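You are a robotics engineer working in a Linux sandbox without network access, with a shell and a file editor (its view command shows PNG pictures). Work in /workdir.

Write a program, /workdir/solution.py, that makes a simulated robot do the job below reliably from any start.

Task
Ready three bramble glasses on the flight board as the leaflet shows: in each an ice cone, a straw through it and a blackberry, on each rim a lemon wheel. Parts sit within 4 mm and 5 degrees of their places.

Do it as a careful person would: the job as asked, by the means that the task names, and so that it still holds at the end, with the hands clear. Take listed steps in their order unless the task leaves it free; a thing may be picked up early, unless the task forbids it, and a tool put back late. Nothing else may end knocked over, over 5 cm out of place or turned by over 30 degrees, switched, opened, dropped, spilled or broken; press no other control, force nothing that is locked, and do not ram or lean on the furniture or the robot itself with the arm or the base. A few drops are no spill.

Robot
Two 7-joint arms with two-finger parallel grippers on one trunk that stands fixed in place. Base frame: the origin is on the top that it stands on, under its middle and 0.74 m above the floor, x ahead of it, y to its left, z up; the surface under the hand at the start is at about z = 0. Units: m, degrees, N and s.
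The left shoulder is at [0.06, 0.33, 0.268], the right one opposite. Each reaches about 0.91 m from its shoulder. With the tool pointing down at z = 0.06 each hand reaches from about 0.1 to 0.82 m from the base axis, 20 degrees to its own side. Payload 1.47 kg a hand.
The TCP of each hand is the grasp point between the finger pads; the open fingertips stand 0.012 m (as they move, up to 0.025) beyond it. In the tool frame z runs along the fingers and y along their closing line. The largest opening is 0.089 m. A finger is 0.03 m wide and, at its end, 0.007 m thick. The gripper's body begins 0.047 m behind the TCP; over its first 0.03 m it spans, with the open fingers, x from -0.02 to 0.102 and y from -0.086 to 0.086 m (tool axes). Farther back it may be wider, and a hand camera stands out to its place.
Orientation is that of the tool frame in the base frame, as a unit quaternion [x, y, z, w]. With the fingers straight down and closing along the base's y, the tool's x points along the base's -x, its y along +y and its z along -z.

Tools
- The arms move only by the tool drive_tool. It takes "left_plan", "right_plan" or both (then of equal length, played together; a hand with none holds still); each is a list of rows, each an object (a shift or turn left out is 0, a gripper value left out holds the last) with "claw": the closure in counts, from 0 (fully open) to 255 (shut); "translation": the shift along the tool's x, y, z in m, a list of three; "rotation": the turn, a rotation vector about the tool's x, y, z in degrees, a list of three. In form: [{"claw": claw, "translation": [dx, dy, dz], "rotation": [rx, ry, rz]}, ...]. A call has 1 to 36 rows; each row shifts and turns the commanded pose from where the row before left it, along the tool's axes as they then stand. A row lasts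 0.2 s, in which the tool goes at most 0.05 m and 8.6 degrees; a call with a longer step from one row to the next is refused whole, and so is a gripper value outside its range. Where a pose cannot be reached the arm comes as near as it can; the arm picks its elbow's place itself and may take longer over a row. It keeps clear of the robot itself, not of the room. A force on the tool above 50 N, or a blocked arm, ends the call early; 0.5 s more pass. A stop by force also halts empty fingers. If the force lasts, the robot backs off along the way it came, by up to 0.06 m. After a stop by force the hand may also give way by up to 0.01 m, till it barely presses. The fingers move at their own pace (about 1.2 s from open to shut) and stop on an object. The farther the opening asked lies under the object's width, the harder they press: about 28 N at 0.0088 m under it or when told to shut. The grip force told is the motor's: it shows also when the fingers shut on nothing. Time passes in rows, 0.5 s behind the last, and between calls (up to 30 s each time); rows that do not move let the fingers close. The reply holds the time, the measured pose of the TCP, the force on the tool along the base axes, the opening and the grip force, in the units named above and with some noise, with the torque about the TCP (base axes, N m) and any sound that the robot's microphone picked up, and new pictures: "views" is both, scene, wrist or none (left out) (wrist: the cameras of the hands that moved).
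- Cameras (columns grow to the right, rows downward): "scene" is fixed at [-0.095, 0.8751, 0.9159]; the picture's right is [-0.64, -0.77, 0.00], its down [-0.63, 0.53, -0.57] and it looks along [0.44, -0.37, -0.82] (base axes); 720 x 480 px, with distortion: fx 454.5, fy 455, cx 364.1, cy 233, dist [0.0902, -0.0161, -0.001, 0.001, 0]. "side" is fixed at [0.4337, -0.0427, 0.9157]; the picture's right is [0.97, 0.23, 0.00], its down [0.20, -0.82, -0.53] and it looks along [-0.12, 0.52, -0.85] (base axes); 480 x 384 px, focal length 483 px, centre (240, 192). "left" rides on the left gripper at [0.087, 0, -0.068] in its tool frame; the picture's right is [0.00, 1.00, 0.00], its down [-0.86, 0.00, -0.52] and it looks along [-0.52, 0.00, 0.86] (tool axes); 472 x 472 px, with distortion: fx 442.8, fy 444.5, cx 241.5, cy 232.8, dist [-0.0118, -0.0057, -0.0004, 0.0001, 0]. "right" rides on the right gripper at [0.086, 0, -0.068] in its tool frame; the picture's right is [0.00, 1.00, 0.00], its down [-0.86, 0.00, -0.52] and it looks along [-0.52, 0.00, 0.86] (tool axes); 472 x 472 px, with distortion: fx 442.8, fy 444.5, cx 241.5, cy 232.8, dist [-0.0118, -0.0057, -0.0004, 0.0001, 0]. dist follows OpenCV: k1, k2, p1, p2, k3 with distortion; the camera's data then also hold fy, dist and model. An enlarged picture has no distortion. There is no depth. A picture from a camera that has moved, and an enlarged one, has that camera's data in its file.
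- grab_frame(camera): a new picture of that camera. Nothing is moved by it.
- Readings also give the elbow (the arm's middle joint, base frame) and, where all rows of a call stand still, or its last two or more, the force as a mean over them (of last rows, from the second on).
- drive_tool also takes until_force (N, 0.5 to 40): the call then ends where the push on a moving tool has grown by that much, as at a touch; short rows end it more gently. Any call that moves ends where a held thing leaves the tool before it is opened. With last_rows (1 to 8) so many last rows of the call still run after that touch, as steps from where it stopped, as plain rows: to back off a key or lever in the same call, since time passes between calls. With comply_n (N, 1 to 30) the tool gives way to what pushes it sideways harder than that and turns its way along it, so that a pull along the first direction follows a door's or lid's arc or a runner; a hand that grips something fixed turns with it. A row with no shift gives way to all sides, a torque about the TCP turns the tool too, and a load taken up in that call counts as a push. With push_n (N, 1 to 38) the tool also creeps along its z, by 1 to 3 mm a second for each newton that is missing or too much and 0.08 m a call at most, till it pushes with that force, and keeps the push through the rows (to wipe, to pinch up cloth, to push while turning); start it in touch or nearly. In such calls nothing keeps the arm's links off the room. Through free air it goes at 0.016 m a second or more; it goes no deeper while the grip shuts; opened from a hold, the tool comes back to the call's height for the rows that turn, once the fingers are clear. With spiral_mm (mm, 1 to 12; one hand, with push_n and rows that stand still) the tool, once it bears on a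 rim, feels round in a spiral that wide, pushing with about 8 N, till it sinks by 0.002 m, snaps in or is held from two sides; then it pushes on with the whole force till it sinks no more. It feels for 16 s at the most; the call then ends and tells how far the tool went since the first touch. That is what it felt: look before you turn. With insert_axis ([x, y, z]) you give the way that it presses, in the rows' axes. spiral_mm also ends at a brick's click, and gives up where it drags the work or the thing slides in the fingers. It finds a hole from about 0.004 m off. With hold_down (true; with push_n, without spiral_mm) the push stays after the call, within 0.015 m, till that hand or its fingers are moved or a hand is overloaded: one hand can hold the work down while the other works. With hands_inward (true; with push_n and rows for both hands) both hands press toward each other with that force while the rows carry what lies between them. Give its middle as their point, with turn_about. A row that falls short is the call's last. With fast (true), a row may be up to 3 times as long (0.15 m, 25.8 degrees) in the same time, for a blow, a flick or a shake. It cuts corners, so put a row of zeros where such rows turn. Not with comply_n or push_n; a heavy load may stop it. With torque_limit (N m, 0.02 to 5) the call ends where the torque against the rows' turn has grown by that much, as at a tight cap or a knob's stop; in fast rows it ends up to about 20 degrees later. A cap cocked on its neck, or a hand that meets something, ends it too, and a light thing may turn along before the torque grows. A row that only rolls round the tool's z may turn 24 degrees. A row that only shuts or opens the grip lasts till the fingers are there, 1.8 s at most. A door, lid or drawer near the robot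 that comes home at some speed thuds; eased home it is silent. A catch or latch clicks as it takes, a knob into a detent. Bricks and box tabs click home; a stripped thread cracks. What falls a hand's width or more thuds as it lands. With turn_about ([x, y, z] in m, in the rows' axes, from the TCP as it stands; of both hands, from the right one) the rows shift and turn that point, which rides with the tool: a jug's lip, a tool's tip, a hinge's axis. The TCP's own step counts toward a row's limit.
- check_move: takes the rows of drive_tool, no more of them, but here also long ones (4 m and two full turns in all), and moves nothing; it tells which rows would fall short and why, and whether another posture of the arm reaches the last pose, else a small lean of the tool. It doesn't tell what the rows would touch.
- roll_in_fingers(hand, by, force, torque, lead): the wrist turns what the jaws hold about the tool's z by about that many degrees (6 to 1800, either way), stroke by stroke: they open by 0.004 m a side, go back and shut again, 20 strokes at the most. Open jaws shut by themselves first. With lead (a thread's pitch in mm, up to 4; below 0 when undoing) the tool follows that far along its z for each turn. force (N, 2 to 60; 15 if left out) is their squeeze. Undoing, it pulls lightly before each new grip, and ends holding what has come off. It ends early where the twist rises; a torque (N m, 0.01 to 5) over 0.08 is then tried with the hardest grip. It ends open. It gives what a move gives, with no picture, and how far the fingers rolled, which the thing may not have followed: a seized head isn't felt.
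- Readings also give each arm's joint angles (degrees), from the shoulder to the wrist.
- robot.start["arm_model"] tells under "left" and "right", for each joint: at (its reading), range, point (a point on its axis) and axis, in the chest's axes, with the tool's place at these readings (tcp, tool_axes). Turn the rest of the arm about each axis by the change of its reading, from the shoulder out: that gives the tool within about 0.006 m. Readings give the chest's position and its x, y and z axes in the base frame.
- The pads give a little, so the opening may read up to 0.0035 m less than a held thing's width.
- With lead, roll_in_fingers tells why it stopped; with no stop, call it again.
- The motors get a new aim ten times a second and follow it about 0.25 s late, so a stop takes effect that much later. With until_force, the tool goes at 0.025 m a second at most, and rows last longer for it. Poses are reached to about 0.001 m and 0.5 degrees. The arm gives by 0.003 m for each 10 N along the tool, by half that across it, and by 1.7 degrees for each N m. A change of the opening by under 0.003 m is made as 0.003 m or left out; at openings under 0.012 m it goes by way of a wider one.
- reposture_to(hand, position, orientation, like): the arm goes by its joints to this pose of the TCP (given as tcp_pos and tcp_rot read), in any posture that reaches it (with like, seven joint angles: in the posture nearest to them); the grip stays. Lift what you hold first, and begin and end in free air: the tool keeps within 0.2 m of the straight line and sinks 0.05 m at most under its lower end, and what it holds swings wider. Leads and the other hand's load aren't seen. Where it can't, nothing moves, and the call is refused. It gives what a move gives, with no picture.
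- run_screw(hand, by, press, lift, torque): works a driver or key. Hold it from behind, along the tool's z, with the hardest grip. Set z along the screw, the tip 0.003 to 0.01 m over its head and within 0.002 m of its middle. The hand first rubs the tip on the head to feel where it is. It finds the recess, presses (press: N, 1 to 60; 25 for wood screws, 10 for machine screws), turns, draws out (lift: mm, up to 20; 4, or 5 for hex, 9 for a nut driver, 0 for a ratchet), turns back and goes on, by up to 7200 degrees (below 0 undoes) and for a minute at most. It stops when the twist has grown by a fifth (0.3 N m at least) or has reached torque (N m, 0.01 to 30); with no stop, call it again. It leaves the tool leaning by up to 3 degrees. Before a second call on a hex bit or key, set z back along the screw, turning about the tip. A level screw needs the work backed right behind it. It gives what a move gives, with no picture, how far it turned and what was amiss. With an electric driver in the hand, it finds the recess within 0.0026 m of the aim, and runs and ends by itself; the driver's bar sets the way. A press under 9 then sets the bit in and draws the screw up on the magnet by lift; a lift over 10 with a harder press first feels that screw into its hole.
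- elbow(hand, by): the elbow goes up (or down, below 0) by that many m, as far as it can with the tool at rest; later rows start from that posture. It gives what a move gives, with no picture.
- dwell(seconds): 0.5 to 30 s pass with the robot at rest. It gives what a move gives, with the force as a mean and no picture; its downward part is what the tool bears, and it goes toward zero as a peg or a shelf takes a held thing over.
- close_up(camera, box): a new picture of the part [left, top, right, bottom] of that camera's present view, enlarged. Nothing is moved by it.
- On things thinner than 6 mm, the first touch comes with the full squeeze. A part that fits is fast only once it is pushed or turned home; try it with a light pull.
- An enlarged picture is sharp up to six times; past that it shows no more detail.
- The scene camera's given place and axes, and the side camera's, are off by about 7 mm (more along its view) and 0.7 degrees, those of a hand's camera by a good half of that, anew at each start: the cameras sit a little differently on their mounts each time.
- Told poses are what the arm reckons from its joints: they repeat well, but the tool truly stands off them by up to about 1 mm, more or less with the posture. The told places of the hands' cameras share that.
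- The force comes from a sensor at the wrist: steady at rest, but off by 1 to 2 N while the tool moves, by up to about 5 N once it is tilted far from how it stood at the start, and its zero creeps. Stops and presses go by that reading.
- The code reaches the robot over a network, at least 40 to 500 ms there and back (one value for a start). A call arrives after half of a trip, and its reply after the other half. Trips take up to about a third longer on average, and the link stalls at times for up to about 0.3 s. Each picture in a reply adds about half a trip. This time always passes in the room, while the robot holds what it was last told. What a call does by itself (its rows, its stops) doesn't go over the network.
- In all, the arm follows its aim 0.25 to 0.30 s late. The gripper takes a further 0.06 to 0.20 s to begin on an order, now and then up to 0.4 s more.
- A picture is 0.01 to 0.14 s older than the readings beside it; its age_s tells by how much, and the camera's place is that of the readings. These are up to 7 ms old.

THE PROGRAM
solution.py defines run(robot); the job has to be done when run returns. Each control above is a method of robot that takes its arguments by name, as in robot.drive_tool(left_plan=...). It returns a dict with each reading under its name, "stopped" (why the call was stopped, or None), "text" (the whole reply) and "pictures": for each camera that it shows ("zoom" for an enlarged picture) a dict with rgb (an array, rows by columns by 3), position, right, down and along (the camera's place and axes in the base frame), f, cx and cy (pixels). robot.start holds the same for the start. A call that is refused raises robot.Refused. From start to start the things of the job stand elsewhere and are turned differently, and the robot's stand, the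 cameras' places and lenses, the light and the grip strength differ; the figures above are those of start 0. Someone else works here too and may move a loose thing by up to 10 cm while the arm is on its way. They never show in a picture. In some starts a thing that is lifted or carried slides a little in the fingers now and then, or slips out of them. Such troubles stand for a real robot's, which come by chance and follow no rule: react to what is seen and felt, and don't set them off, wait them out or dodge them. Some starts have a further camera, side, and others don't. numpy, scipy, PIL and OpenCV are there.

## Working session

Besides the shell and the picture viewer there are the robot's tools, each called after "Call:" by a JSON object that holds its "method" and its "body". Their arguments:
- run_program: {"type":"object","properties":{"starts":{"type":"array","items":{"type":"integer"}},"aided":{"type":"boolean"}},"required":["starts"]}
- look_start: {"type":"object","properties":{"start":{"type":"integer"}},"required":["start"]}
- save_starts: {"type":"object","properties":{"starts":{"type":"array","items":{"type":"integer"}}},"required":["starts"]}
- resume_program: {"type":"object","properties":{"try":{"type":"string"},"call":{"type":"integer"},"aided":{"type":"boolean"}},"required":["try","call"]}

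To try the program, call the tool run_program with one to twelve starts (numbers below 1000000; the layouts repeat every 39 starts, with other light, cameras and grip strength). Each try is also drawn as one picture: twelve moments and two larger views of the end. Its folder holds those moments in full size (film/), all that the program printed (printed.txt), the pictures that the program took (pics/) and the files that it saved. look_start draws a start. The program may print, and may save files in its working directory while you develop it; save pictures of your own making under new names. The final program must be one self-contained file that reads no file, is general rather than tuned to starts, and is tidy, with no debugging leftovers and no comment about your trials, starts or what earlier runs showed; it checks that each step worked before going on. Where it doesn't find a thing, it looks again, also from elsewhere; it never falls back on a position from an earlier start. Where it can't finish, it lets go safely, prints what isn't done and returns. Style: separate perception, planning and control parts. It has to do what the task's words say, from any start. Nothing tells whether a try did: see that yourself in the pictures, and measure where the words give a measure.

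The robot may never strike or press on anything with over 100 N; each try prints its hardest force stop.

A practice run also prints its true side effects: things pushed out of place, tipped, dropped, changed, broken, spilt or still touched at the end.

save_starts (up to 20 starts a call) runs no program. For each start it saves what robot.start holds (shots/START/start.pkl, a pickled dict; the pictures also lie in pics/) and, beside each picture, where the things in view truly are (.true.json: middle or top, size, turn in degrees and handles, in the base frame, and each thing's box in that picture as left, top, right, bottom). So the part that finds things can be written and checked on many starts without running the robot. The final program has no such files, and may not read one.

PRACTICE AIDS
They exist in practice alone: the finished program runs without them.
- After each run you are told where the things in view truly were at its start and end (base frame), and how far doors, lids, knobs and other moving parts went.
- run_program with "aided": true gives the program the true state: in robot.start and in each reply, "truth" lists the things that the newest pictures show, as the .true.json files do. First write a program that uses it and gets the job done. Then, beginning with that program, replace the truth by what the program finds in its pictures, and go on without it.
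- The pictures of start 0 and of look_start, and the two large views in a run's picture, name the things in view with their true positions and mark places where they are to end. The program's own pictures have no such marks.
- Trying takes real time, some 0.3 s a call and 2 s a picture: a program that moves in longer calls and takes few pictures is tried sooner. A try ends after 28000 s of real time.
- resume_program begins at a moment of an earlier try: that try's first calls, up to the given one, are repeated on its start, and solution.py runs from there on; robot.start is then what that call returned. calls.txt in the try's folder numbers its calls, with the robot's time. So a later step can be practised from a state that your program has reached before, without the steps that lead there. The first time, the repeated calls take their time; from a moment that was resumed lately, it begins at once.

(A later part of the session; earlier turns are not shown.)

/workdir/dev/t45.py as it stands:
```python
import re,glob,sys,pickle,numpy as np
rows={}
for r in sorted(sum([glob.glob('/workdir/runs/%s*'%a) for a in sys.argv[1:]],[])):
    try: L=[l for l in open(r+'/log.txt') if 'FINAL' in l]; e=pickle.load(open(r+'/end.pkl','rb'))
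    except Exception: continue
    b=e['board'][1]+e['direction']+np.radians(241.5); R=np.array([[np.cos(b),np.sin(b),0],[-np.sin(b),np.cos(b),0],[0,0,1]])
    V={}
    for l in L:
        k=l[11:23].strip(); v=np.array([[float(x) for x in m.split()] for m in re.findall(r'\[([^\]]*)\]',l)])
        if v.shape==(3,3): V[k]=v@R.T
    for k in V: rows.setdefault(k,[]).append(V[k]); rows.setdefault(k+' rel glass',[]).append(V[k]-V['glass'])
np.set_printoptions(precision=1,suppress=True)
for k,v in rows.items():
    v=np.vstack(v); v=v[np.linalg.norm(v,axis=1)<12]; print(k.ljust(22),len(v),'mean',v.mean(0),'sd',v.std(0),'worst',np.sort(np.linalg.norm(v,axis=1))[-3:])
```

Call:
{"method": "run_program", "body": {"starts": [97,98,99,101,102,103,105,106,107,108,109,110], "aided": true}}

```text
start 97: the program ran to its end; ended at 1963 s after 1273 calls; force stops 0; side effects: none; picture: runs/080_start97/film.png
truly, at the start (base frame, m): flight board middle [0.17, 0.548, 0.009], turned 150.0 degrees; serving glass middle [0.278, 0.917, 0.048], turned 103.0 degrees; ice cone middle [0.224, 0.334, 0.054], turned -89.0 degrees; purple straw middle [0.171, 0.17, 0.088], turned -83.0 degrees; garnish blackberry middle [0.428, 0.561, 0.013], turned -15.0 degrees; lemon wheel middle [0.435, 0.745, 0.032], turned -24.0 degrees; serving glass middle [0.267, 0.776, 0.048], turned -97.0 degrees; ice cone middle [0.314, 0.337, 0.054], turned -19.0 degrees; purple straw middle [0.215, 0.176, 0.088], turned -83.0 degrees; garnish blackberry middle [0.423, 0.515, 0.013], turned -6.0 degrees; lemon wheel middle [0.416, 0.704, 0.032], turned -24.0 degrees; serving glass middle [0.46, 0.876, 0.048], turned 31.0 degrees; ice cone middle [0.404, 0.339, 0.054], turned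 51.0 degrees; purple straw middle [0.26, 0.181, 0.088], turned -83.0 degrees; garnish blackberry middle [0.419, 0.469, 0.013], turned 3.0 degrees; lemon wheel middle [0.398, 0.663, 0.032], turned -24.0 degrees
truly, at the end (base frame, m): flight board middle [0.17, 0.548, 0.009], turned 150.0 degrees; serving glass middle [0.265, 0.493, 0.059], turned 97.0 degrees; ice cone middle [0.17, 0.547, 0.076], turned -15.0 degrees; purple straw middle [0.076, 0.603, 0.106], turned 15.0 degrees; garnish blackberry middle [0.097, 0.617, 0.084], turned -63.0 degrees; lemon wheel middle [0.035, 0.6, 0.105], turned 4.0 degrees; serving glass middle [0.17, 0.547, 0.059], turned -127.0 degrees; ice cone middle [0.266, 0.492, 0.076], turned -14.0 degrees; purple straw middle [0.171, 0.548, 0.106], turned -24.0 degrees; garnish blackberry middle [0.192, 0.561, 0.087], turned -58.0 degrees; lemon wheel middle [0.226, 0.491, 0.105], turned 4.0 degrees; serving glass middle [0.074, 0.603, 0.059], turned 60.0 degrees; ice cone middle [0.075, 0.603, 0.076], turned 135.0 degrees; purple straw middle [0.267, 0.493, 0.106], turned -45.0 degrees; garnish blackberry middle [0.288, 0.506, 0.086], turned -57.0 degrees; lemon wheel middle [0.131, 0.545, 0.105], turned 4.0 degrees
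All three glasses are ready.

start 98: the program ran to its end; ended at 1665 s after 1236 calls; force stops 0; side effects: none; picture: runs/080_start98/film.png
truly, at the start (base frame, m): flight board middle [0.287, 0.236, 0.009], turned -65.0 degrees; serving glass middle [0.47, 0.644, 0.048], turned 133.0 degrees; ice cone middle [0.265, -0.007, 0.054], turned -94.0 degrees; purple straw middle [0.346, -0.117, 0.088], turned -92.0 degrees; garnish blackberry middle [0.48, 0.209, 0.013], turned -17.0 degrees; lemon wheel middle [0.495, 0.402, 0.032], turned -2.0 degrees; serving glass middle [0.168, 0.477, 0.048], turned 105.0 degrees; ice cone middle [0.355, -0.013, 0.054], turned -24.0 degrees; purple straw middle [0.391, -0.119, 0.088], turned -92.0 degrees; garnish blackberry middle [0.474, 0.163, 0.013], turned -8.0 degrees; lemon wheel middle [0.493, 0.357, 0.032], turned -2.0 degrees; serving glass middle [0.434, 0.515, 0.048], turned -179.0 degrees; ice cone middle [0.444, -0.019, 0.054], turned 46.0 degrees; purple straw middle [0.436, -0.12, 0.088], turned -92.0 degrees; garnish blackberry middle [0.469, 0.118, 0.013], turned 1.0 degrees; lemon wheel middle [0.491, 0.312, 0.032], turned -2.0 degrees
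truly, at the end (base frame, m): flight board middle [0.287, 0.236, 0.009], turned -65.0 degrees; serving glass middle [0.334, 0.137, 0.059], turned 98.0 degrees; ice cone middle [0.242, 0.336, 0.076], turned 42.0 degrees; purple straw middle [0.24, 0.336, 0.106], turned 22.0 degrees; garnish blackberry middle [0.215, 0.338, 0.085], turned -90.0 degrees; lemon wheel middle [0.368, 0.117, 0.105], turned -31.0 degrees; serving glass middle [0.242, 0.336, 0.059], turned 57.0 degrees; ice cone middle [0.287, 0.237, 0.076], turned 10.0 degrees; purple straw middle [0.286, 0.237, 0.106], turned -67.0 degrees; garnish blackberry middle [0.261, 0.238, 0.085], turned -98.0 degrees; lemon wheel middle [0.321, 0.217, 0.105], turned -30.0 degrees; serving glass middle [0.288, 0.237, 0.059], turned -132.0 degrees; ice cone middle [0.334, 0.137, 0.076], turned 71.0 degrees; purple straw middle [0.333, 0.137, 0.106], turned -82.0 degrees; garnish blackberry middle [0.308, 0.141, 0.086], turned -94.0 degrees; lemon wheel middle [0.276, 0.316, 0.105], turned -31.0 degrees
All three glasses are ready.

start 99: the program ran to its end; ended at 1860 s after 1400 calls; force stops 0; side effects: none; picture: runs/080_start99/film.png
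truly, at the start (base frame, m): flight board middle [0.277, 0.046, 0.009], turned -87.0 degrees; serving glass middle [0.12, 0.211, 0.048], turned 116.0 degrees; ice cone middle [0.259, -0.213, 0.054], turned -94.0 degrees; purple straw middle [0.204, -0.359, 0.088], turned -104.0 degrees; garnish blackberry middle [0.434, 0.007, 0.013], turned -16.0 degrees; lemon wheel middle [0.487, 0.189, 0.032], turned 1.0 degrees; serving glass middle [0.373, 0.279, 0.048], turned 163.0 degrees; ice cone middle [0.349, -0.22, 0.054], turned -24.0 degrees; purple straw middle [0.248, -0.37, 0.088], turned -104.0 degrees; garnish blackberry middle [0.43, -0.039, 0.013], turned -7.0 degrees; lemon wheel middle [0.488, 0.144, 0.032], turned 1.0 degrees; serving glass middle [0.422, 0.417, 0.048], turned 147.0 degrees; ice cone middle [0.439, -0.227, 0.054], turned 46.0 degrees; purple straw middle [0.291, -0.381, 0.088], turned -104.0 degrees; garnish blackberry middle [0.425, -0.085, 0.013], turned 2.0 degrees; lemon wheel middle [0.489, 0.099, 0.032], turned 1.0 degrees
truly, at the end (base frame, m): flight board middle [0.277, 0.046, 0.009], turned -87.0 degrees; serving glass middle [0.277, 0.047, 0.059], turned 74.0 degrees; ice cone middle [0.272, 0.156, 0.076], turned -42.0 degrees; purple straw middle [0.271, 0.156, 0.106], turned -131.0 degrees; garnish blackberry middle [0.248, 0.167, 0.086], turned 59.0 degrees; lemon wheel middle [0.306, -0.095, 0.105], turned 127.0 degrees; serving glass middle [0.272, 0.155, 0.059], turned 136.0 degrees; ice cone middle [0.277, 0.048, 0.076], turned 20.0 degrees; purple straw middle [0.276, 0.048, 0.106], turned -71.0 degrees; garnish blackberry middle [0.253, 0.058, 0.086], turned 63.0 degrees; lemon wheel middle [0.296, 0.125,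 0.105], turned -53.0 degrees; serving glass middle [0.283, -0.063, 0.059], turned 104.0 degrees; ice cone middle [0.283, -0.062, 0.076], turned 50.0 degrees; purple straw middle [0.281, -0.062, 0.106], turned -72.0 degrees; garnish blackberry middle [0.259, -0.052, 0.086], turned 67.0 degrees; lemon wheel middle [0.301, 0.016, 0.105], turned 126.0 degrees
All three glasses are ready.

start 101: the program ran to its end; ended at 1769 s after 1227 calls; force stops 0; side effects: none; picture: runs/080_start101/film.png
truly, at the start (base frame, m): flight board middle [0.18, 0.541, 0.009], turned 147.0 degrees; serving glass middle [0.191, 0.782, 0.048], turned -166.0 degrees; ice cone middle [0.249, 0.28, 0.054], turned -86.0 degrees; purple straw middle [0.319, 0.128, 0.088], turned -91.0 degrees; garnish blackberry middle [0.455, 0.503, 0.013], turned -24.0 degrees; lemon wheel middle [0.405, 0.681, 0.032], turned -1.0 degrees; serving glass middle [0.393, 0.794, 0.048], turned -55.0 degrees; ice cone middle [0.339, 0.286, 0.054], turned -16.0 degrees; purple straw middle [0.364, 0.127, 0.088], turned -91.0 degrees; garnish blackberry middle [0.444, 0.458, 0.013], turned -15.0 degrees; lemon wheel middle [0.404, 0.636, 0.032], turned -1.0 degrees; serving glass middle [0.283, 0.91, 0.048], turned 90.0 degrees; ice cone middle [0.429, 0.293, 0.054], turned 54.0 degrees; purple straw middle [0.409, 0.127, 0.088], turned -91.0 degrees; garnish blackberry middle [0.433, 0.414, 0.013], turned -6.0 degrees; lemon wheel middle [0.403, 0.591, 0.032], turned -1.0 degrees
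truly, at the end (base frame, m): flight board middle [0.18, 0.541, 0.009], turned 147.0 degrees; serving glass middle [0.18, 0.541, 0.059], turned -147.0 degrees; ice cone middle [0.18, 0.541, 0.076], turned -17.0 degrees; purple straw middle [0.181, 0.542, 0.106], turned -18.0 degrees; garnish blackberry middle [0.112, 0.614, 0.086], turned -65.0 degrees; lemon wheel middle [0.049, 0.601, 0.105], turned 1.0 degrees; serving glass middle [0.272, 0.48, 0.059], turned -58.0 degrees; ice cone middle [0.273, 0.48, 0.076], turned 14.0 degrees; purple straw middle [0.273, 0.482, 0.106], turned -35.0 degrees; garnish blackberry middle [0.203, 0.554, 0.086], turned -66.0 degrees; lemon wheel middle [0.234, 0.479, 0.105], turned 1.0 degrees; serving glass middle [0.088, 0.602, 0.059], turned 102.0 degrees; ice cone middle [0.089, 0.602, 0.076], turned 133.0 degrees; purple straw middle [0.09, 0.603, 0.106], turned -20.0 degrees; garnish blackberry middle [0.295, 0.493, 0.087], turned -63.0 degrees; lemon wheel middle [0.141, 0.54, 0.105], turned 1.0 degrees
All three glasses are ready.

start 102: the program ran to its end; ended at 1662 s after 1280 calls; force stops 0; side effects: none; picture: runs/080_start102/film.png
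truly, at the start (base frame, m): flight board middle [0.289, 0.171, 0.009], turned 75.0 degrees; serving glass middle [0.42, 0.501, 0.048], turned 172.0 degrees; ice cone middle [0.293, -0.117, 0.054], turned -93.0 degrees; purple straw middle [0.242, -0.238, 0.088], turned -90.0 degrees; garnish blackberry middle [0.46, 0.075, 0.013], turned -7.0 degrees; lemon wheel middle [0.467, 0.253, 0.032], turned 21.0 degrees; serving glass middle [0.48, 0.376, 0.048], turned 76.0 degrees; ice cone middle [0.383, -0.122, 0.054], turned -23.0 degrees; purple straw middle [0.287, -0.238, 0.088], turned -90.0 degrees; garnish blackberry middle [0.463, 0.029, 0.013], turned 2.0 degrees; lemon wheel middle [0.483, 0.211, 0.032], turned 21.0 degrees; serving glass middle [0.159, 0.458, 0.048], turned -85.0 degrees; ice cone middle [0.473, -0.127, 0.054], turned 47.0 degrees; purple straw middle [0.332, -0.238, 0.088], turned -90.0 degrees; garnish blackberry middle [0.465, -0.017, 0.013], turned 11.0 degrees; lemon wheel middle [0.499, 0.169, 0.032], turned 21.0 degrees
truly, at the end (base frame, m): flight board middle [0.289, 0.171, 0.009], turned 76.0 degrees; serving glass middle [0.263, 0.064, 0.059], turned 111.0 degrees; ice cone middle [0.317, 0.278, 0.076], turned -59.0 degrees; purple straw middle [0.262, 0.065, 0.106], turned -73.0 degrees; garnish blackberry middle [0.298, 0.295, 0.085], turned 48.0 degrees; lemon wheel middle [0.33, 0.241, 0.105], turned -70.0 degrees; serving glass middle [0.317, 0.277, 0.059], turned 66.0 degrees; ice cone middle [0.29, 0.171, 0.076], turned 1.0 degrees; purple straw middle [0.289, 0.172, 0.106], turned -45.0 degrees; garnish blackberry middle [0.271, 0.189, 0.085], turned -133.0 degrees; lemon wheel middle [0.303, 0.134, 0.105],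 turned -71.0 degrees; serving glass middle [0.29, 0.17, 0.059], turned 171.0 degrees; ice cone middle [0.263, 0.065, 0.076], turned 63.0 degrees; purple straw middle [0.316, 0.278, 0.106], turned -45.0 degrees; garnish blackberry middle [0.244, 0.082, 0.085], turned 49.0 degrees; lemon wheel middle [0.276, 0.027, 0.105], turned -70.0 degrees
All three glasses are ready.

start 103: the program ran to its end; ended at 1577 s after 1289 calls; force stops 0; side effects: none; picture: runs/080_start103/film.png
truly, at the start (base frame, m): flight board middle [0.306, 0.219, 0.009], turned -84.0 degrees; serving glass middle [0.182, 0.484, 0.048], turned 32.0 degrees; ice cone middle [0.24, -0.032, 0.054], turned -86.0 degrees; purple straw middle [0.21, -0.153, 0.088], turned -79.0 degrees; garnish blackberry middle [0.458, 0.2, 0.013], turned -11.0 degrees; lemon wheel middle [0.437, 0.361, 0.032], turned -4.0 degrees; serving glass middle [0.376, 0.455, 0.048], turned 86.0 degrees; ice cone middle [0.33, -0.026, 0.054], turned -16.0 degrees; purple straw middle [0.255, -0.144, 0.088], turned -79.0 degrees; garnish blackberry middle [0.457, 0.154, 0.013], turned -2.0 degrees; lemon wheel middle [0.434, 0.316, 0.032], turned -4.0 degrees; serving glass middle [0.387, 0.614, 0.048], turned 140.0 degrees; ice cone middle [0.42, -0.02, 0.054], turned 54.0 degrees; purple straw middle [0.299, -0.136, 0.088], turned -79.0 degrees; garnish blackberry middle [0.457, 0.108, 0.013], turned 7.0 degrees; lemon wheel middle [0.431, 0.271, 0.032], turned -4.0 degrees
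truly, at the end (base frame, m): flight board middle [0.306, 0.219, 0.009], turned -84.0 degrees; serving glass middle [0.308, 0.219, 0.059], turned -53.0 degrees; ice cone middle [0.307, 0.22, 0.076], turned -68.0 degrees; purple straw middle [0.317, 0.111, 0.106], turned -40.0 degrees; garnish blackberry middle [0.27, 0.339, 0.085], turned 65.0 degrees; lemon wheel middle [0.345, 0.081, 0.105], turned -49.0 degrees; serving glass middle [0.295, 0.329, 0.059], turned 31.0 degrees; ice cone middle [0.294, 0.329, 0.076], turned 22.0 degrees; purple straw middle [0.306, 0.219, 0.106], turned -44.0 degrees; garnish blackberry middle [0.283, 0.23, 0.086], turned -110.0 degrees; lemon wheel middle [0.32, 0.299, 0.105], turned -50.0 degrees; serving glass middle [0.319, 0.111, 0.059], turned 101.0 degrees; ice cone middle [0.319, 0.111, 0.076], turned 52.0 degrees; purple straw middle [0.293, 0.33, 0.106], turned -15.0 degrees; garnish blackberry middle [0.294, 0.121, 0.086], turned -113.0 degrees; lemon wheel middle [0.332, 0.19, 0.105], turned -50.0 degrees
All three glasses are ready.

start 105: the program ran to its end; ended at 1494 s after 1161 calls; force stops 0; side effects: none; picture: runs/080_start105/film.png
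truly, at the start (base frame, m): flight board middle [0.247, 0.543, 0.009], turned -122.0 degrees; serving glass middle [0.133, 0.793, 0.048], turned 9.0 degrees; ice cone middle [0.255, 0.286, 0.054], turned -89.0 degrees; purple straw middle [0.299, 0.143, 0.088], turned -98.0 degrees; garnish blackberry middle [0.464, 0.509, 0.013], turned -10.0 degrees; lemon wheel middle [0.475, 0.682, 0.032], turned 0.0 degrees; serving glass middle [0.411, 0.786, 0.048], turned 95.0 degrees; ice cone middle [0.345, 0.288, 0.054], turned -19.0 degrees; purple straw middle [0.344, 0.136, 0.088], turned -98.0 degrees; garnish blackberry middle [0.464, 0.463, 0.013], turned -1.0 degrees; lemon wheel middle [0.475, 0.637, 0.032], turned 0.0 degrees; serving glass middle [0.233, 0.943, 0.048], turned -45.0 degrees; ice cone middle [0.435, 0.29, 0.054], turned 51.0 degrees; purple straw middle [0.388, 0.13, 0.088], turned -98.0 degrees; garnish blackberry middle [0.463, 0.417, 0.013], turned 8.0 degrees; lemon wheel middle [0.475, 0.592, 0.032], turned 0.0 degrees
truly, at the end (base frame, m): flight board middle [0.247, 0.543, 0.009], turned -122.0 degrees; serving glass middle [0.19, 0.449, 0.059], turned 64.0 degrees; ice cone middle [0.19, 0.45, 0.076], turned -16.0 degrees; purple straw middle [0.189, 0.451, 0.106], turned -47.0 degrees; garnish blackberry middle [0.235, 0.567, 0.085], turned 31.0 degrees; lemon wheel middle [0.307, 0.598, 0.105], turned -88.0 degrees; serving glass middle [0.248, 0.543, 0.059], turned 66.0 degrees; ice cone middle [0.248, 0.544, 0.076], turned 44.0 degrees; purple straw middle [0.247, 0.545, 0.106], turned -35.0 degrees; garnish blackberry middle [0.177, 0.474, 0.086], turned -150.0 degrees; lemon wheel middle [0.249, 0.504, 0.105], turned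 92.0 degrees; serving glass middle [0.305, 0.637, 0.059], turned -62.0 degrees; ice cone middle [0.306, 0.638, 0.076], turned 104.0 degrees; purple straw middle [0.305, 0.638, 0.106], turned -31.0 degrees; garnish blackberry middle [0.292, 0.66, 0.086], turned 30.0 degrees; lemon wheel middle [0.192, 0.41, 0.105], turned -88.0 degrees
All three glasses are ready.

start 106: the program ran to its end; ended at 1658 s after 1242 calls; force stops 0; side effects: none; picture: runs/080_start106/film.png
truly, at the start (base frame, m): flight board middle [0.218, 0.03, 0.009], turned 124.0 degrees; serving glass middle [0.2, 0.274, 0.048], turned -93.0 degrees; ice cone middle [0.26, -0.221, 0.054], turned -94.0 degrees; purple straw middle [0.311, -0.356, 0.088], turned -83.0 degrees; garnish blackberry middle [0.43, -0.031, 0.013], turned -10.0 degrees; lemon wheel middle [0.46, 0.156, 0.032], turned 4.0 degrees; serving glass middle [0.411, 0.305, 0.048], turned -44.0 degrees; ice cone middle [0.35, -0.227, 0.054], turned -24.0 degrees; purple straw middle [0.356, -0.35, 0.088], turned -83.0 degrees; garnish blackberry middle [0.43, -0.077, 0.013], turned -1.0 degrees; lemon wheel middle [0.464, 0.112, 0.032], turned 4.0 degrees; serving glass middle [0.358, 0.432, 0.048], turned -99.0 degrees; ice cone middle [0.44, -0.232, 0.054], turned 46.0 degrees; purple straw middle [0.401, -0.345, 0.088], turned -83.0 degrees; garnish blackberry middle [0.43, -0.123, 0.013], turned 8.0 degrees; lemon wheel middle [0.467, 0.067, 0.032], turned 4.0 degrees
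truly, at the end (base frame, m): flight board middle [0.218, 0.03, 0.009], turned 124.0 degrees; serving glass middle [0.158, 0.123, 0.059], turned -120.0 degrees; ice cone middle [0.157, 0.122, 0.076], turned -70.0 degrees; purple straw middle [0.155, 0.122, 0.106], turned 49.0 degrees; garnish blackberry middle [0.13, 0.12, 0.086], turned 94.0 degrees; lemon wheel middle [0.194, 0.109, 0.105], turned -22.0 degrees; serving glass middle [0.218, 0.03, 0.059], turned -149.0 degrees; ice cone middle [0.217, 0.031, 0.076], turned -10.0 degrees; purple straw middle [0.216, 0.03, 0.106], turned -26.0 degrees; garnish blackberry middle [0.191, 0.027, 0.085], turned 94.0 degrees; lemon wheel middle [0.315, -0.076, 0.105], turned -22.0 degrees; serving glass middle [0.279, -0.062, 0.059], turned -94.0 degrees; ice cone middle [0.278, -0.064, 0.076], turned 20.0 degrees; purple straw middle [0.277, -0.064, 0.106], turned -29.0 degrees; garnish blackberry middle [0.252, -0.063, 0.087], turned 96.0 degrees; lemon wheel middle [0.253, 0.015, 0.105], turned -22.0 degrees
All three glasses are ready.

start 107: the program ran to its end; ended at 1580 s after 1290 calls; force stops 0; side effects: none; picture: runs/080_start107/film.png
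truly, at the start (base frame, m): flight board middle [0.237, 0.017, 0.009], turned -9.0 degrees; serving glass middle [0.206, 0.297, 0.048], turned -179.0 degrees; ice cone middle [0.281, -0.22, 0.054], turned -90.0 degrees; purple straw middle [0.272, -0.326, 0.088], turned -103.0 degrees; garnish blackberry middle [0.464, -0.008, 0.013], turned -8.0 degrees; lemon wheel middle [0.483, 0.157, 0.032], turned -9.0 degrees; serving glass middle [0.352, 0.244, 0.048], turned -7.0 degrees; ice cone middle [0.371, -0.22, 0.054], turned -20.0 degrees; purple straw middle [0.316, -0.336, 0.088], turned -103.0 degrees; garnish blackberry middle [0.466, -0.054, 0.013], turned 1.0 degrees; lemon wheel middle [0.476, 0.113, 0.032], turned -9.0 degrees; serving glass middle [0.483, 0.365, 0.048], turned -2.0 degrees; ice cone middle [0.461, -0.219, 0.054], turned 50.0 degrees; purple straw middle [0.36, -0.345, 0.088], turned -103.0 degrees; garnish blackberry middle [0.467, -0.1, 0.013], turned 10.0 degrees; lemon wheel middle [0.469, 0.068, 0.032], turned -9.0 degrees
truly, at the end (base frame, m): flight board middle [0.237, 0.017, 0.009], turned -9.0 degrees; serving glass middle [0.128, 0.034, 0.059], turned 108.0 degrees; ice cone middle [0.129, 0.034, 0.076], turned 6.0 degrees; purple straw middle [0.129, 0.035, 0.106], turned 6.0 degrees; garnish blackberry middle [0.145, 0.055, 0.086], turned 142.0 degrees; lemon wheel middle [0.31, -0.02, 0.105], turned 25.0 degrees; serving glass middle [0.237, 0.016, 0.059], turned -108.0 degrees; ice cone middle [0.236, 0.016, 0.076], turned 7.0 degrees; purple straw middle [0.237, 0.017, 0.106], turned -25.0 degrees; garnish blackberry middle [0.253, 0.037, 0.084], turned -36.0 degrees; lemon wheel middle [0.201, -0.001, 0.105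], turned 25.0 degrees; serving glass middle [0.345, -0.003, 0.059], turned -57.0 degrees; ice cone middle [0.344, -0.002, 0.076], turned 67.0 degrees; purple straw middle [0.345, -0.001, 0.106], turned 171.0 degrees; garnish blackberry middle [0.361, 0.018, 0.086], turned -42.0 degrees; lemon wheel middle [0.093, 0.017, 0.105], turned 25.0 degrees
All three glasses are ready.

start 108: the program ran to its end; ended at 1750 s after 1305 calls; force stops 0; side effects: none; picture: runs/080_start108/film.png
truly, at the start (base frame, m): flight board middle [0.35, 0.037, 0.009], turned -92.0 degrees; serving glass middle [0.213, 0.047, 0.048], turned 89.0 degrees; ice cone middle [0.291, -0.208, 0.054], turned -95.0 degrees; purple straw middle [0.367, -0.376, 0.088], turned -73.0 degrees; garnish blackberry middle [0.483, 0.006, 0.013], turned -5.0 degrees; lemon wheel middle [0.496, 0.198, 0.032], turned 1.0 degrees; serving glass middle [0.433, 0.388, 0.048], turned -162.0 degrees; ice cone middle [0.381, -0.217, 0.054], turned -25.0 degrees; purple straw middle [0.41, -0.363, 0.088], turned -73.0 degrees; garnish blackberry middle [0.487, -0.04, 0.013], turned 4.0 degrees; lemon wheel middle [0.497, 0.153, 0.032], turned 1.0 degrees; serving glass middle [0.295, 0.329, 0.048], turned -154.0 degrees; ice cone middle [0.47, -0.225, 0.054], turned 45.0 degrees; purple straw middle [0.454, -0.35, 0.088], turned -73.0 degrees; garnish blackberry middle [0.491, -0.086, 0.013], turned 13.0 degrees; lemon wheel middle [0.497, 0.108, 0.032], turned 1.0 degrees
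truly, at the end (base frame, m): flight board middle [0.351, 0.037, 0.009], turned -92.0 degrees; serving glass middle [0.354, 0.147, 0.059], turned 102.0 degrees; ice cone middle [0.355, 0.148, 0.076], turned -44.0 degrees; purple straw middle [0.346, -0.073, 0.106], turned -31.0 degrees; garnish blackberry middle [0.331, 0.16, 0.085], turned 61.0 degrees; lemon wheel middle [0.369, -0.106, 0.105], turned 123.0 degrees; serving glass middle [0.348, -0.073, 0.059], turned 136.0 degrees; ice cone middle [0.35, 0.039, 0.076], turned 16.0 degrees; purple straw middle [0.349, 0.038, 0.106], turned -14.0 degrees; garnish blackberry middle [0.328, 0.051, 0.086], turned 59.0 degrees; lemon wheel middle [0.375, 0.113, 0.105], turned -57.0 degrees; serving glass middle [0.351, 0.038, 0.059], turned -155.0 degrees; ice cone middle [0.347, -0.073, 0.076], turned 45.0 degrees; purple straw middle [0.353, 0.148, 0.106], turned -35.0 degrees; garnish blackberry middle [0.324, -0.06, 0.086], turned 58.0 degrees; lemon wheel middle [0.372, 0.005, 0.105], turned -56.0 degrees
All three glasses are ready.

start 109: the program ran to its end; ended at 1724 s after 1328 calls; force stops 0; side effects: none; picture: runs/080_start109/film.png
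truly, at the start (base frame, m): flight board middle [0.245, 0.023, 0.009], turned 135.0 degrees; serving glass middle [0.216, 0.284, 0.048], turned 4.0 degrees; ice cone middle [0.283, -0.211, 0.054], turned -88.0 degrees; purple straw middle [0.294, -0.314, 0.088], turned -127.0 degrees; garnish blackberry middle [0.473, 0.006, 0.013], turned -17.0 degrees; lemon wheel middle [0.445, 0.208, 0.032], turned 3.0 degrees; serving glass middle [0.433, 0.289, 0.048], turned 179.0 degrees; ice cone middle [0.373, -0.208, 0.054], turned -18.0 degrees; purple straw middle [0.33, -0.342, 0.088], turned -127.0 degrees; garnish blackberry middle [0.468, -0.04, 0.013], turned -8.0 degrees; lemon wheel middle [0.447, 0.163, 0.032], turned 3.0 degrees; serving glass middle [0.321, 0.288, 0.048], turned -89.0 degrees; ice cone middle [0.463, -0.205, 0.054], turned 52.0 degrees; purple straw middle [0.365, -0.369, 0.088], turned -127.0 degrees; garnish blackberry middle [0.462, -0.086, 0.013], turned 1.0 degrees; lemon wheel middle [0.449, 0.119, 0.032], turned 3.0 degrees
truly, at the end (base frame, m): flight board middle [0.245, 0.023, 0.009], turned 135.0 degrees; serving glass middle [0.169, 0.102, 0.059], turned -29.0 degrees; ice cone middle [0.169, 0.102, 0.076], turned -58.0 degrees; purple straw middle [0.168, 0.101, 0.106], turned -15.0 degrees; garnish blackberry middle [0.143, 0.094, 0.085], turned 107.0 degrees; lemon wheel middle [0.36, -0.063, 0.105], turned -11.0 degrees; serving glass middle [0.322, -0.056, 0.059], turned 167.0 degrees; ice cone middle [0.244, 0.024, 0.076], turned 2.0 degrees; purple straw middle [0.244, 0.023, 0.106], turned -45.0 degrees; garnish blackberry middle [0.219, 0.016, 0.085], turned 102.0 degrees; lemon wheel middle [0.283, 0.015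, 0.105], turned -11.0 degrees; serving glass middle [0.245, 0.024, 0.059], turned -137.0 degrees; ice cone middle [0.322, -0.057, 0.076], turned 62.0 degrees; purple straw middle [0.321, -0.058, 0.106], turned -107.0 degrees; garnish blackberry middle [0.296, -0.062, 0.087], turned 106.0 degrees; lemon wheel middle [0.206, 0.094, 0.105], turned -11.0 degrees
All three glasses are ready.

start 110: the program ran to its end; ended at 2032 s after 1458 calls; force stops 0; side effects: none; picture: runs/080_start110/film.png
truly, at the start (base frame, m): flight board middle [0.169, 0.049, 0.009], turned -96.0 degrees; serving glass middle [0.227, 0.325, 0.048], turned -107.0 degrees; ice cone middle [0.291, -0.222, 0.054], turned -86.0 degrees; purple straw middle [0.402, -0.348, 0.088], turned -74.0 degrees; garnish blackberry middle [0.444, -0.007, 0.013], turned -6.0 degrees; lemon wheel middle [0.43, 0.159, 0.032], turned 9.0 degrees; serving glass middle [0.389, 0.261, 0.048], turned 68.0 degrees; ice cone middle [0.381, -0.215, 0.054], turned -16.0 degrees; purple straw middle [0.445, -0.336, 0.088], turned -74.0 degrees; garnish blackberry middle [0.448, -0.053, 0.013], turned 3.0 degrees; lemon wheel middle [0.437, 0.114, 0.032], turned 9.0 degrees; serving glass middle [0.384, 0.41, 0.048], turned -46.0 degrees; ice cone middle [0.471, -0.209, 0.054], turned 54.0 degrees; purple straw middle [0.489, -0.323, 0.088], turned -74.0 degrees; garnish blackberry middle [0.451, -0.099, 0.013], turned 12.0 degrees; lemon wheel middle [0.444, 0.07, 0.032], turned 9.0 degrees
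truly, at the end (base frame, m): flight board middle [0.169, 0.049, 0.009], turned -96.0 degrees; serving glass middle [0.182, 0.157, 0.059], turned -140.0 degrees; ice cone middle [0.183, 0.156, 0.076], turned -49.0 degrees; purple straw middle [0.184, 0.156, 0.106], turned -49.0 degrees; garnish blackberry middle [0.205, 0.142, 0.087], turned 53.0 degrees; lemon wheel middle [0.163, 0.19, 0.105], turned -61.0 degrees; serving glass middle [0.169, 0.051, 0.059], turned 32.0 degrees; ice cone middle [0.169, 0.051, 0.076], turned 40.0 degrees; purple straw middle [0.17, 0.051, 0.106], turned -5.0 degrees; garnish blackberry middle [0.19, 0.035, 0.086], turned -128.0 degrees; lemon wheel middle [0.138, -0.025, 0.105], turned 119.0 degrees; serving glass middle [0.157, -0.06, 0.059], turned -54.0 degrees; ice cone middle [0.158, -0.06, 0.076], turned 9.0 degrees; purple straw middle [0.159, -0.06, 0.106], turned -20.0 degrees; garnish blackberry middle [0.179, -0.075, 0.087], turned 50.0 degrees; lemon wheel middle [0.149, 0.085, 0.105], turned 118.0 degrees
All three glasses are ready.
```

```bash
cd /workdir && dev/l.sh 080 | cut -c1-420; python3 dev/t45.py 080 079 075
```

```text
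## 080_start101
end t=1768 cpu 137
## 080_start102
732 blackberry 1: redo[0.3 0.5 0.3] 0 blackberry [0.7 -0.4 -0.7] 30
916 blackberry 0: redo[-0.3 0.6 0.2] 0 blackberry [0.8 0.3 -0.3] 30
end t=1662 cpu 164
## 080_start103
324 ice cone 0: <376 DROPPED drive_tool stopped in row 6 (left hand): the held t > <376 bring Dropped a part has slipped out of the fingers> <386 TRUE ice cone ['[240 -31 54] 0', '[291 330 76] 0', '[420 -20 54] 0', '[239 -30 54] 0', '[241 -33 54] 0']>
end t=1577 cpu 163
## 080_start105
end t=1493 cpu 134
## 080_start106
104 glass 0: <115 bring a glass n/f> <121 TRUE glass ['[158 123 59] 0', '[411 305 48] 0', '[358 432 48] 0', '[351 340 48] 0']>
161 glass -1: redo[-0.6 -0.8 0.8] 0
end t=1657 cpu 154
FINAL ice cone [0 1 0] 0 [-1 1 0] 0 [-2 -3 0] 0
FINAL straw [-2 1 0] 0 [-2 0 0] 0 [-2 -3 0] 0
## 080_start107
end t=1580 cpu 151
FINAL blackberry [-1 -3 1] 40/-4 [0 -1 -1] 21/2 [0 -1 1] 19/-0
## 080_start108
131 glass 0: <142 bring a glass n/f> <152 TRUE glass ['[354 147 59] 0', '[433 388 48] 0', '[295 329 48] 0', '[343 301 48] 0']> redo[-0.4 1.2 0.3] 0
end t=1750 cpu 167
## 080_start109
727 blackberry 1: redo[-0.2 -0.8 -0.1] 0 blackberry [-0.1 -0.8 0.7] 15
end t=1724 cpu 158
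FINAL straw [1 0 0] 0 [-1 0 0] 0 [-2 -3 0] 0
## 080_start110
149 glass -1: redo[0.5 -0.5 0.5] 0
626 lemon wheel 1: <649 bring NoWay the arm finds no way there> <658 SETDOWN [429.3 158.9 32.] tilt 0> <702 !! drive_tool stopped in row 2 (left hand): the arm was bloc> <710 !! drive_tool stopped in row 3 (left hand): the arm was bloc> <710 insert the left hand was stopped: stopped in row 3 (left han> <710 bring the left hand was stopped: stopped in row 3 (left hand> <721 SETDOWN [431.8 159.3 32.] tilt 0> ...11 more
end t=2031 cpu 164
FINAL straw [2 0 0] 0 [1 2 0] 0 [4 -2 0] 0
## 080_start97
195 glass 1: redo[-0.6 -0.1 0.8] 0
942 blackberry -1: redo[0.9 -0.6 -0.3] 0 blackberry [-0.6 -0.3 0.6] 30
end t=1962 cpu 148
## 080_start98
70 glass 1: redo[0.4 0.1 0.7] 0
718 blackberry 1: redo[-0.5 0.3 0.3] 0 blackberry [0.2 0.7 1.] 15
end t=1665 cpu 144
FINAL blackberry [1 1 0] 37/3 [1 0 0] 24/-4 [2 3 1] 20/-1
## 080_start99
107 glass 0: redo[0. 0.8 0.6] 0
811 blackberry 1: <919 insert the right hand does not reach its aim> <919 bring the right hand does not reach its aim> <929 SETDOWN [434.1 7.6 13.] tilt 0>
end t=1859 cpu 155
glass                  84 mean [-0.7 -0.2  0. ] sd [1.  0.8 0. ] worst [2.2 2.8 3.2]
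glass rel glass        84 mean [0. 0. 0.] sd [0. 0. 0.] worst [0. 0. 0.]
ice cone               84 mean [-0.1 -0.4  0. ] sd [1. 1. 0.] worst [2.8 2.8 3.6]
ice cone rel glass     84 mean [ 0.6 -0.2  0. ] sd [0.6 0.7 0. ] worst [2.2 2.2 2.8]
straw                  84 mean [0.9 0.1 0. ] sd [1.  0.9 0. ] worst [3.6 3.6 4.5]
straw rel glass        84 mean [1.6 0.3 0. ] sd [0.6 0.7 0. ] worst [2.8 2.8 4.1]
lemon wheel            84 mean [-0.1 -0.4  0. ] sd [1.  0.8 0. ] worst [3.  3.  3.2]
lemon wheel rel glass  84 mean [ 0.6 -0.3  0. ] sd [0.6 0.8 0. ] worst [2.2 2.2 2.2]
blackberry             84 mean [-1.  -0.2  0.6] sd [0.9 0.9 1. ] worst [3.5 3.7 5.4]
blackberry rel glass   84 mean [-0.3 -0.1  0.6] sd [0.8 0.9 1. ] worst [3.  3.  5.4]
```

```bash
cd /workdir && grep -n "==\|MISFIT\|SETBACK\|!!\|SETDOWN\|FINAL\|ORIENT\|BLOCK\|park\|SHIFT" runs/080_start110/log.txt | cut -d: -f2- | cut -c1-200
```

```text
   2 park right [ 136.9 -620.   367.9]
  33 ORIENT left [0. 0. 0. 0. 0. 0.]
  48   SETBACK in travel NoWay the arm finds no way there
  50   SETBACK in travel NoWay the arm finds no way there
  68 == glass 1 t=146
 105   MISFIT glass [ 0.1 -0.  -0.6] 0 
 109   MISFIT glass [ 0.6 -0.2  0.3] 0 
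 109 == glass 0 t=230
 145   MISFIT glass [-0.3  0.9  0.2] 0 
 149   MISFIT glass [-0.3  1.2  0.3] 0 
 149 == glass -1 t=279
 187   MISFIT glass [-0.5  1.3 -0.4] 0 
 208   MISFIT glass [-1.3 -0.7  0.7] 0 
 233   MISFIT glass [ 0.8 -0.5  0.5] 0 
 237   MISFIT glass [ 0.5 -0.5  0.5] 0 
 237 == ice cone 1 t=397
 314   MISFIT ice cone [ 1.1 -0.4 -0.6] 0 
 314 == ice cone 0 t=496
 391   MISFIT ice cone [-0.5  0.2 -1. ] 0 
 391 == ice cone -1 t=595
 469   MISFIT ice cone [-0.2  0.2 -0.5] 0 
 469 == straw 1 t=693
 471 park left [299.9 330.5 367.7]
 482 ORIENT right [0. 0. 0. 0. 0. 0.]
 525   MISFIT ice cone [ 1.2 -0.3 -0.3] 0 straw [ 0.4 -0.5 -0.3] 0 
 525   SHIFT [-1.2  0.3  0. ]   skews []
 545   MISFIT straw [ 1.4 -1.  -0.5] 0 ice cone [ 0.5 -0.1 -0.5] 0 
 545 == straw 0 t=808
 586   MISFIT ice cone [-0.1  0.3  0.2] 0 straw [0.4 0.9 0.1] 0 
 586 == straw -1 t=866
 626   MISFIT ice cone [-0.1  0.3 -0.1] 0 straw [-1.2  0.1 -0.1] 0 
 626 == lemon wheel 1 t=920
 649   SETBACK in travel NoWay the arm finds no way there
 649   SETBACK in put NoWay the arm finds no way there
 649   SETBACK in bring NoWay the arm finds no way there
 658   SETDOWN [429.3 158.9  32. ] tilt 0
 660 park right [ 139.  -619.9  368.2]
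 702    !! drive_tool stopped in row 2 (left hand): the arm was blocked (forearm on something outside); the commanded pose is now the measured one [] [163.8 195.  163.7]
 710    !! drive_tool stopped in row 3 (left hand): the arm was blocked (forearm on something outside); the commanded pose is now the measured one [] [165.4 194.4 168.4]
 710   SETBACK in move Setback the left hand was stopped: stopped in row 3 (left hand): the arm was blocked (forearm on something outside); the commanded pose is now the measured one
 710   SETBACK in insert Setback the left hand was stopped: stopped in row 3 (left hand): the arm was blocked (forearm on something outside); the commanded pose is now the measured one
 710   SETBACK in put Setback the left hand was stopped: stopped in row 3 (left hand): the arm was blocked (forearm on something outside); the commanded pose is now the measured one
 710   SETBACK in bring Setback the left hand was stopped: stopped in row 3 (left hand): the arm was blocked (forearm on something outside); the commanded pose is now the measured one
 721   SETDOWN [431.8 159.3  32. ] tilt 0
 754    !! drive_tool stopped in row 2 (left hand): the arm was blocked (forearm on something outside); the commanded pose is now the measured one [] [165.4 195.6 163.8]
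 764    !! drive_tool stopped in row 1 (left hand): the arm was blocked (forearm on something outside); the commanded pose is now the measured one [] [162.9 195.4 162.7]
 769   SETBACK in insert Setback the left hand does not reach its aim
 769   SETBACK in put Setback the left hand does not reach its aim
 769   SETBACK in bring Setback the left hand does not reach its aim
 780   SETDOWN [431.6 159.   32. ] tilt 0
 815    !! drive_tool stopped in row 2 (left hand): the arm was blocked (forearm on something outside); the commanded pose is now the measured one [] [166.1 195.9 163.6]
 818    !! drive_tool stopped in row 3 (left hand): the arm was blocked (forearm on something outside); the commanded pose is now the measured one [] [166.2 193.9 175.8]
 818   SETBACK in move Setback the left hand was stopped: stopped in row 3 (left hand): the arm was blocked (forearm on something outside); the commanded pose is now the measured one
 818   SETBACK in insert Setback the left hand was stopped: stopped in row 3 (left hand): the arm was blocked (forearm on something outside); the commanded pose is now the measured one
 818   SETBACK in put Setback the left hand was stopped: stopped in row 3 (left hand): the arm was blocked (forearm on something outside); the commanded pose is now the measured one
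 818   SETBACK in bring Setback the left hand was stopped: stopped in row 3 (left hand): the arm was blocked (forearm on something outside); the commanded pose is now the measured one
 829   SETDOWN [431.6 158.9  32. ] tilt 0
 863    !! drive_tool stopped in row 12 (left hand): the arm was blocked (forearm on something outside); the commanded pose is now the measured one [] [164.8 186.6 136.1]
 870   MISFIT lemon wheel [-0.4 -1.6  0.2] 1 
 870 == lemon wheel 0 t=1215
 915   MISFIT lemon wheel [-0.5 -0.2  0.2] 1 
 915 == lemon wheel -1 t=1275
 956   MISFIT lemon wheel [ 0. -0.  0.] 1 
 956 == blackberry 1 t=1331
1082   MISFIT ice cone [ 2.5 -1.2 -0.6] 0 blackberry [0.4 0.1 9.4] 30 
1082   SHIFT [-1.1  0.1  0. ]   skews [-0.3 -0.5 -0.5]
1108   MISFIT ice cone [ 1.7 -1.1 -0.6] 0 blackberry [0.2 0.2 6.3] 30 
1108   SHIFT [-1.1  0.1  0. ]  again skews [-0.3 -0.5 -0.5 -0.4]
1139   MISFIT ice cone [ 0.7 -0.9 -0.8] 0 blackberry [0.3 0.7 0.8] 30 
1139 == blackberry 0 t=1585
1236   MISFIT ice cone [ 1.8 -0.2 -0.5] 0 blackberry [-0.9 -1.   6.4] 30 
1236   SHIFT [-0.4  0.   0. ]   skews [-0.3 -0.5 -0.5 -0.4 -0.3]
1267   MISFIT ice cone [ 1.6 -0.1 -0.4] 0 blackberry [-0.8 -0.8  5.2] 30 
1267   SHIFT [-0.9  0.1  0. ]  again skews [-0.3 -0.5 -0.5 -0.4 -0.3 -0.3]
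1308   MISFIT ice cone [ 0.5  0.  -0.6] 0 blackberry [-0.7 -0.4 -0.1] 30 
1308 == blackberry -1 t=1817
1377   MISFIT ice cone [ 2.1 -0.4 -0.4] 0 blackberry [-0.1 -0.2  5.3] 15 
1377   SHIFT [-0.2  0.   0. ]   skews [-0.3 -0.5 -0.5 -0.4 -0.3 -0.3 -0.3]
1402   MISFIT ice cone [ 1.9 -0.3 -0.8] 0 blackberry [-0.1 -0.3  4.8] 15 
1402   SHIFT [-0.9  0.1  0. ]  again skews [-0.3 -0.5 -0.5 -0.4 -0.3 -0.3 -0.3 -0.5]
1438   MISFIT ice cone [ 1.1 -0.3 -0.4] 0 blackberry [-0.3 -0.2  1.8] 15 
1438 == review t=1985
1443   MISFIT ice cone [ 0.9 -1.  -0.9] 0 straw [-0.1 -1.5 -0.5] 1 lemon wheel [-0.6 -1.5 -0.3] 2 
1449   MISFIT ice cone [ 0.6 -0.  -0.6] 0 straw [-0.5 -1.4 -0.5] 2 lemon wheel [-0.6 -0.3 -0.2] 1 
1455   MISFIT ice cone [ 1.2 -0.4 -0.6] 0 straw [ 0.3 -1.1 -0.5] 1 lemon wheel [-0.1 -0.3 -0.3] 1 
1457 park left [299.9 330.6 367.4]
1457 FINAL glass        [0 0 0] 0 [0 2 0] 0 [ 2 -1  0] 0
1457 FINAL ice cone     [0 0 0] 0 [0 2 0] 0 [ 2 -2  0] 0
1457 FINAL straw        [2 0 0] 0 [1 2 0] 0 [ 4 -2  0] 0
1457 FINAL lemon wheel  [-1  1  0] 3/1 [-1  1  0] 3/-0 [ 1 -3  0] 3/1
1457 FINAL blackberry   [-1  1  2] 28/-5 [-1  1  1] 22/-3 [ 2 -1  2] 25/-2
```

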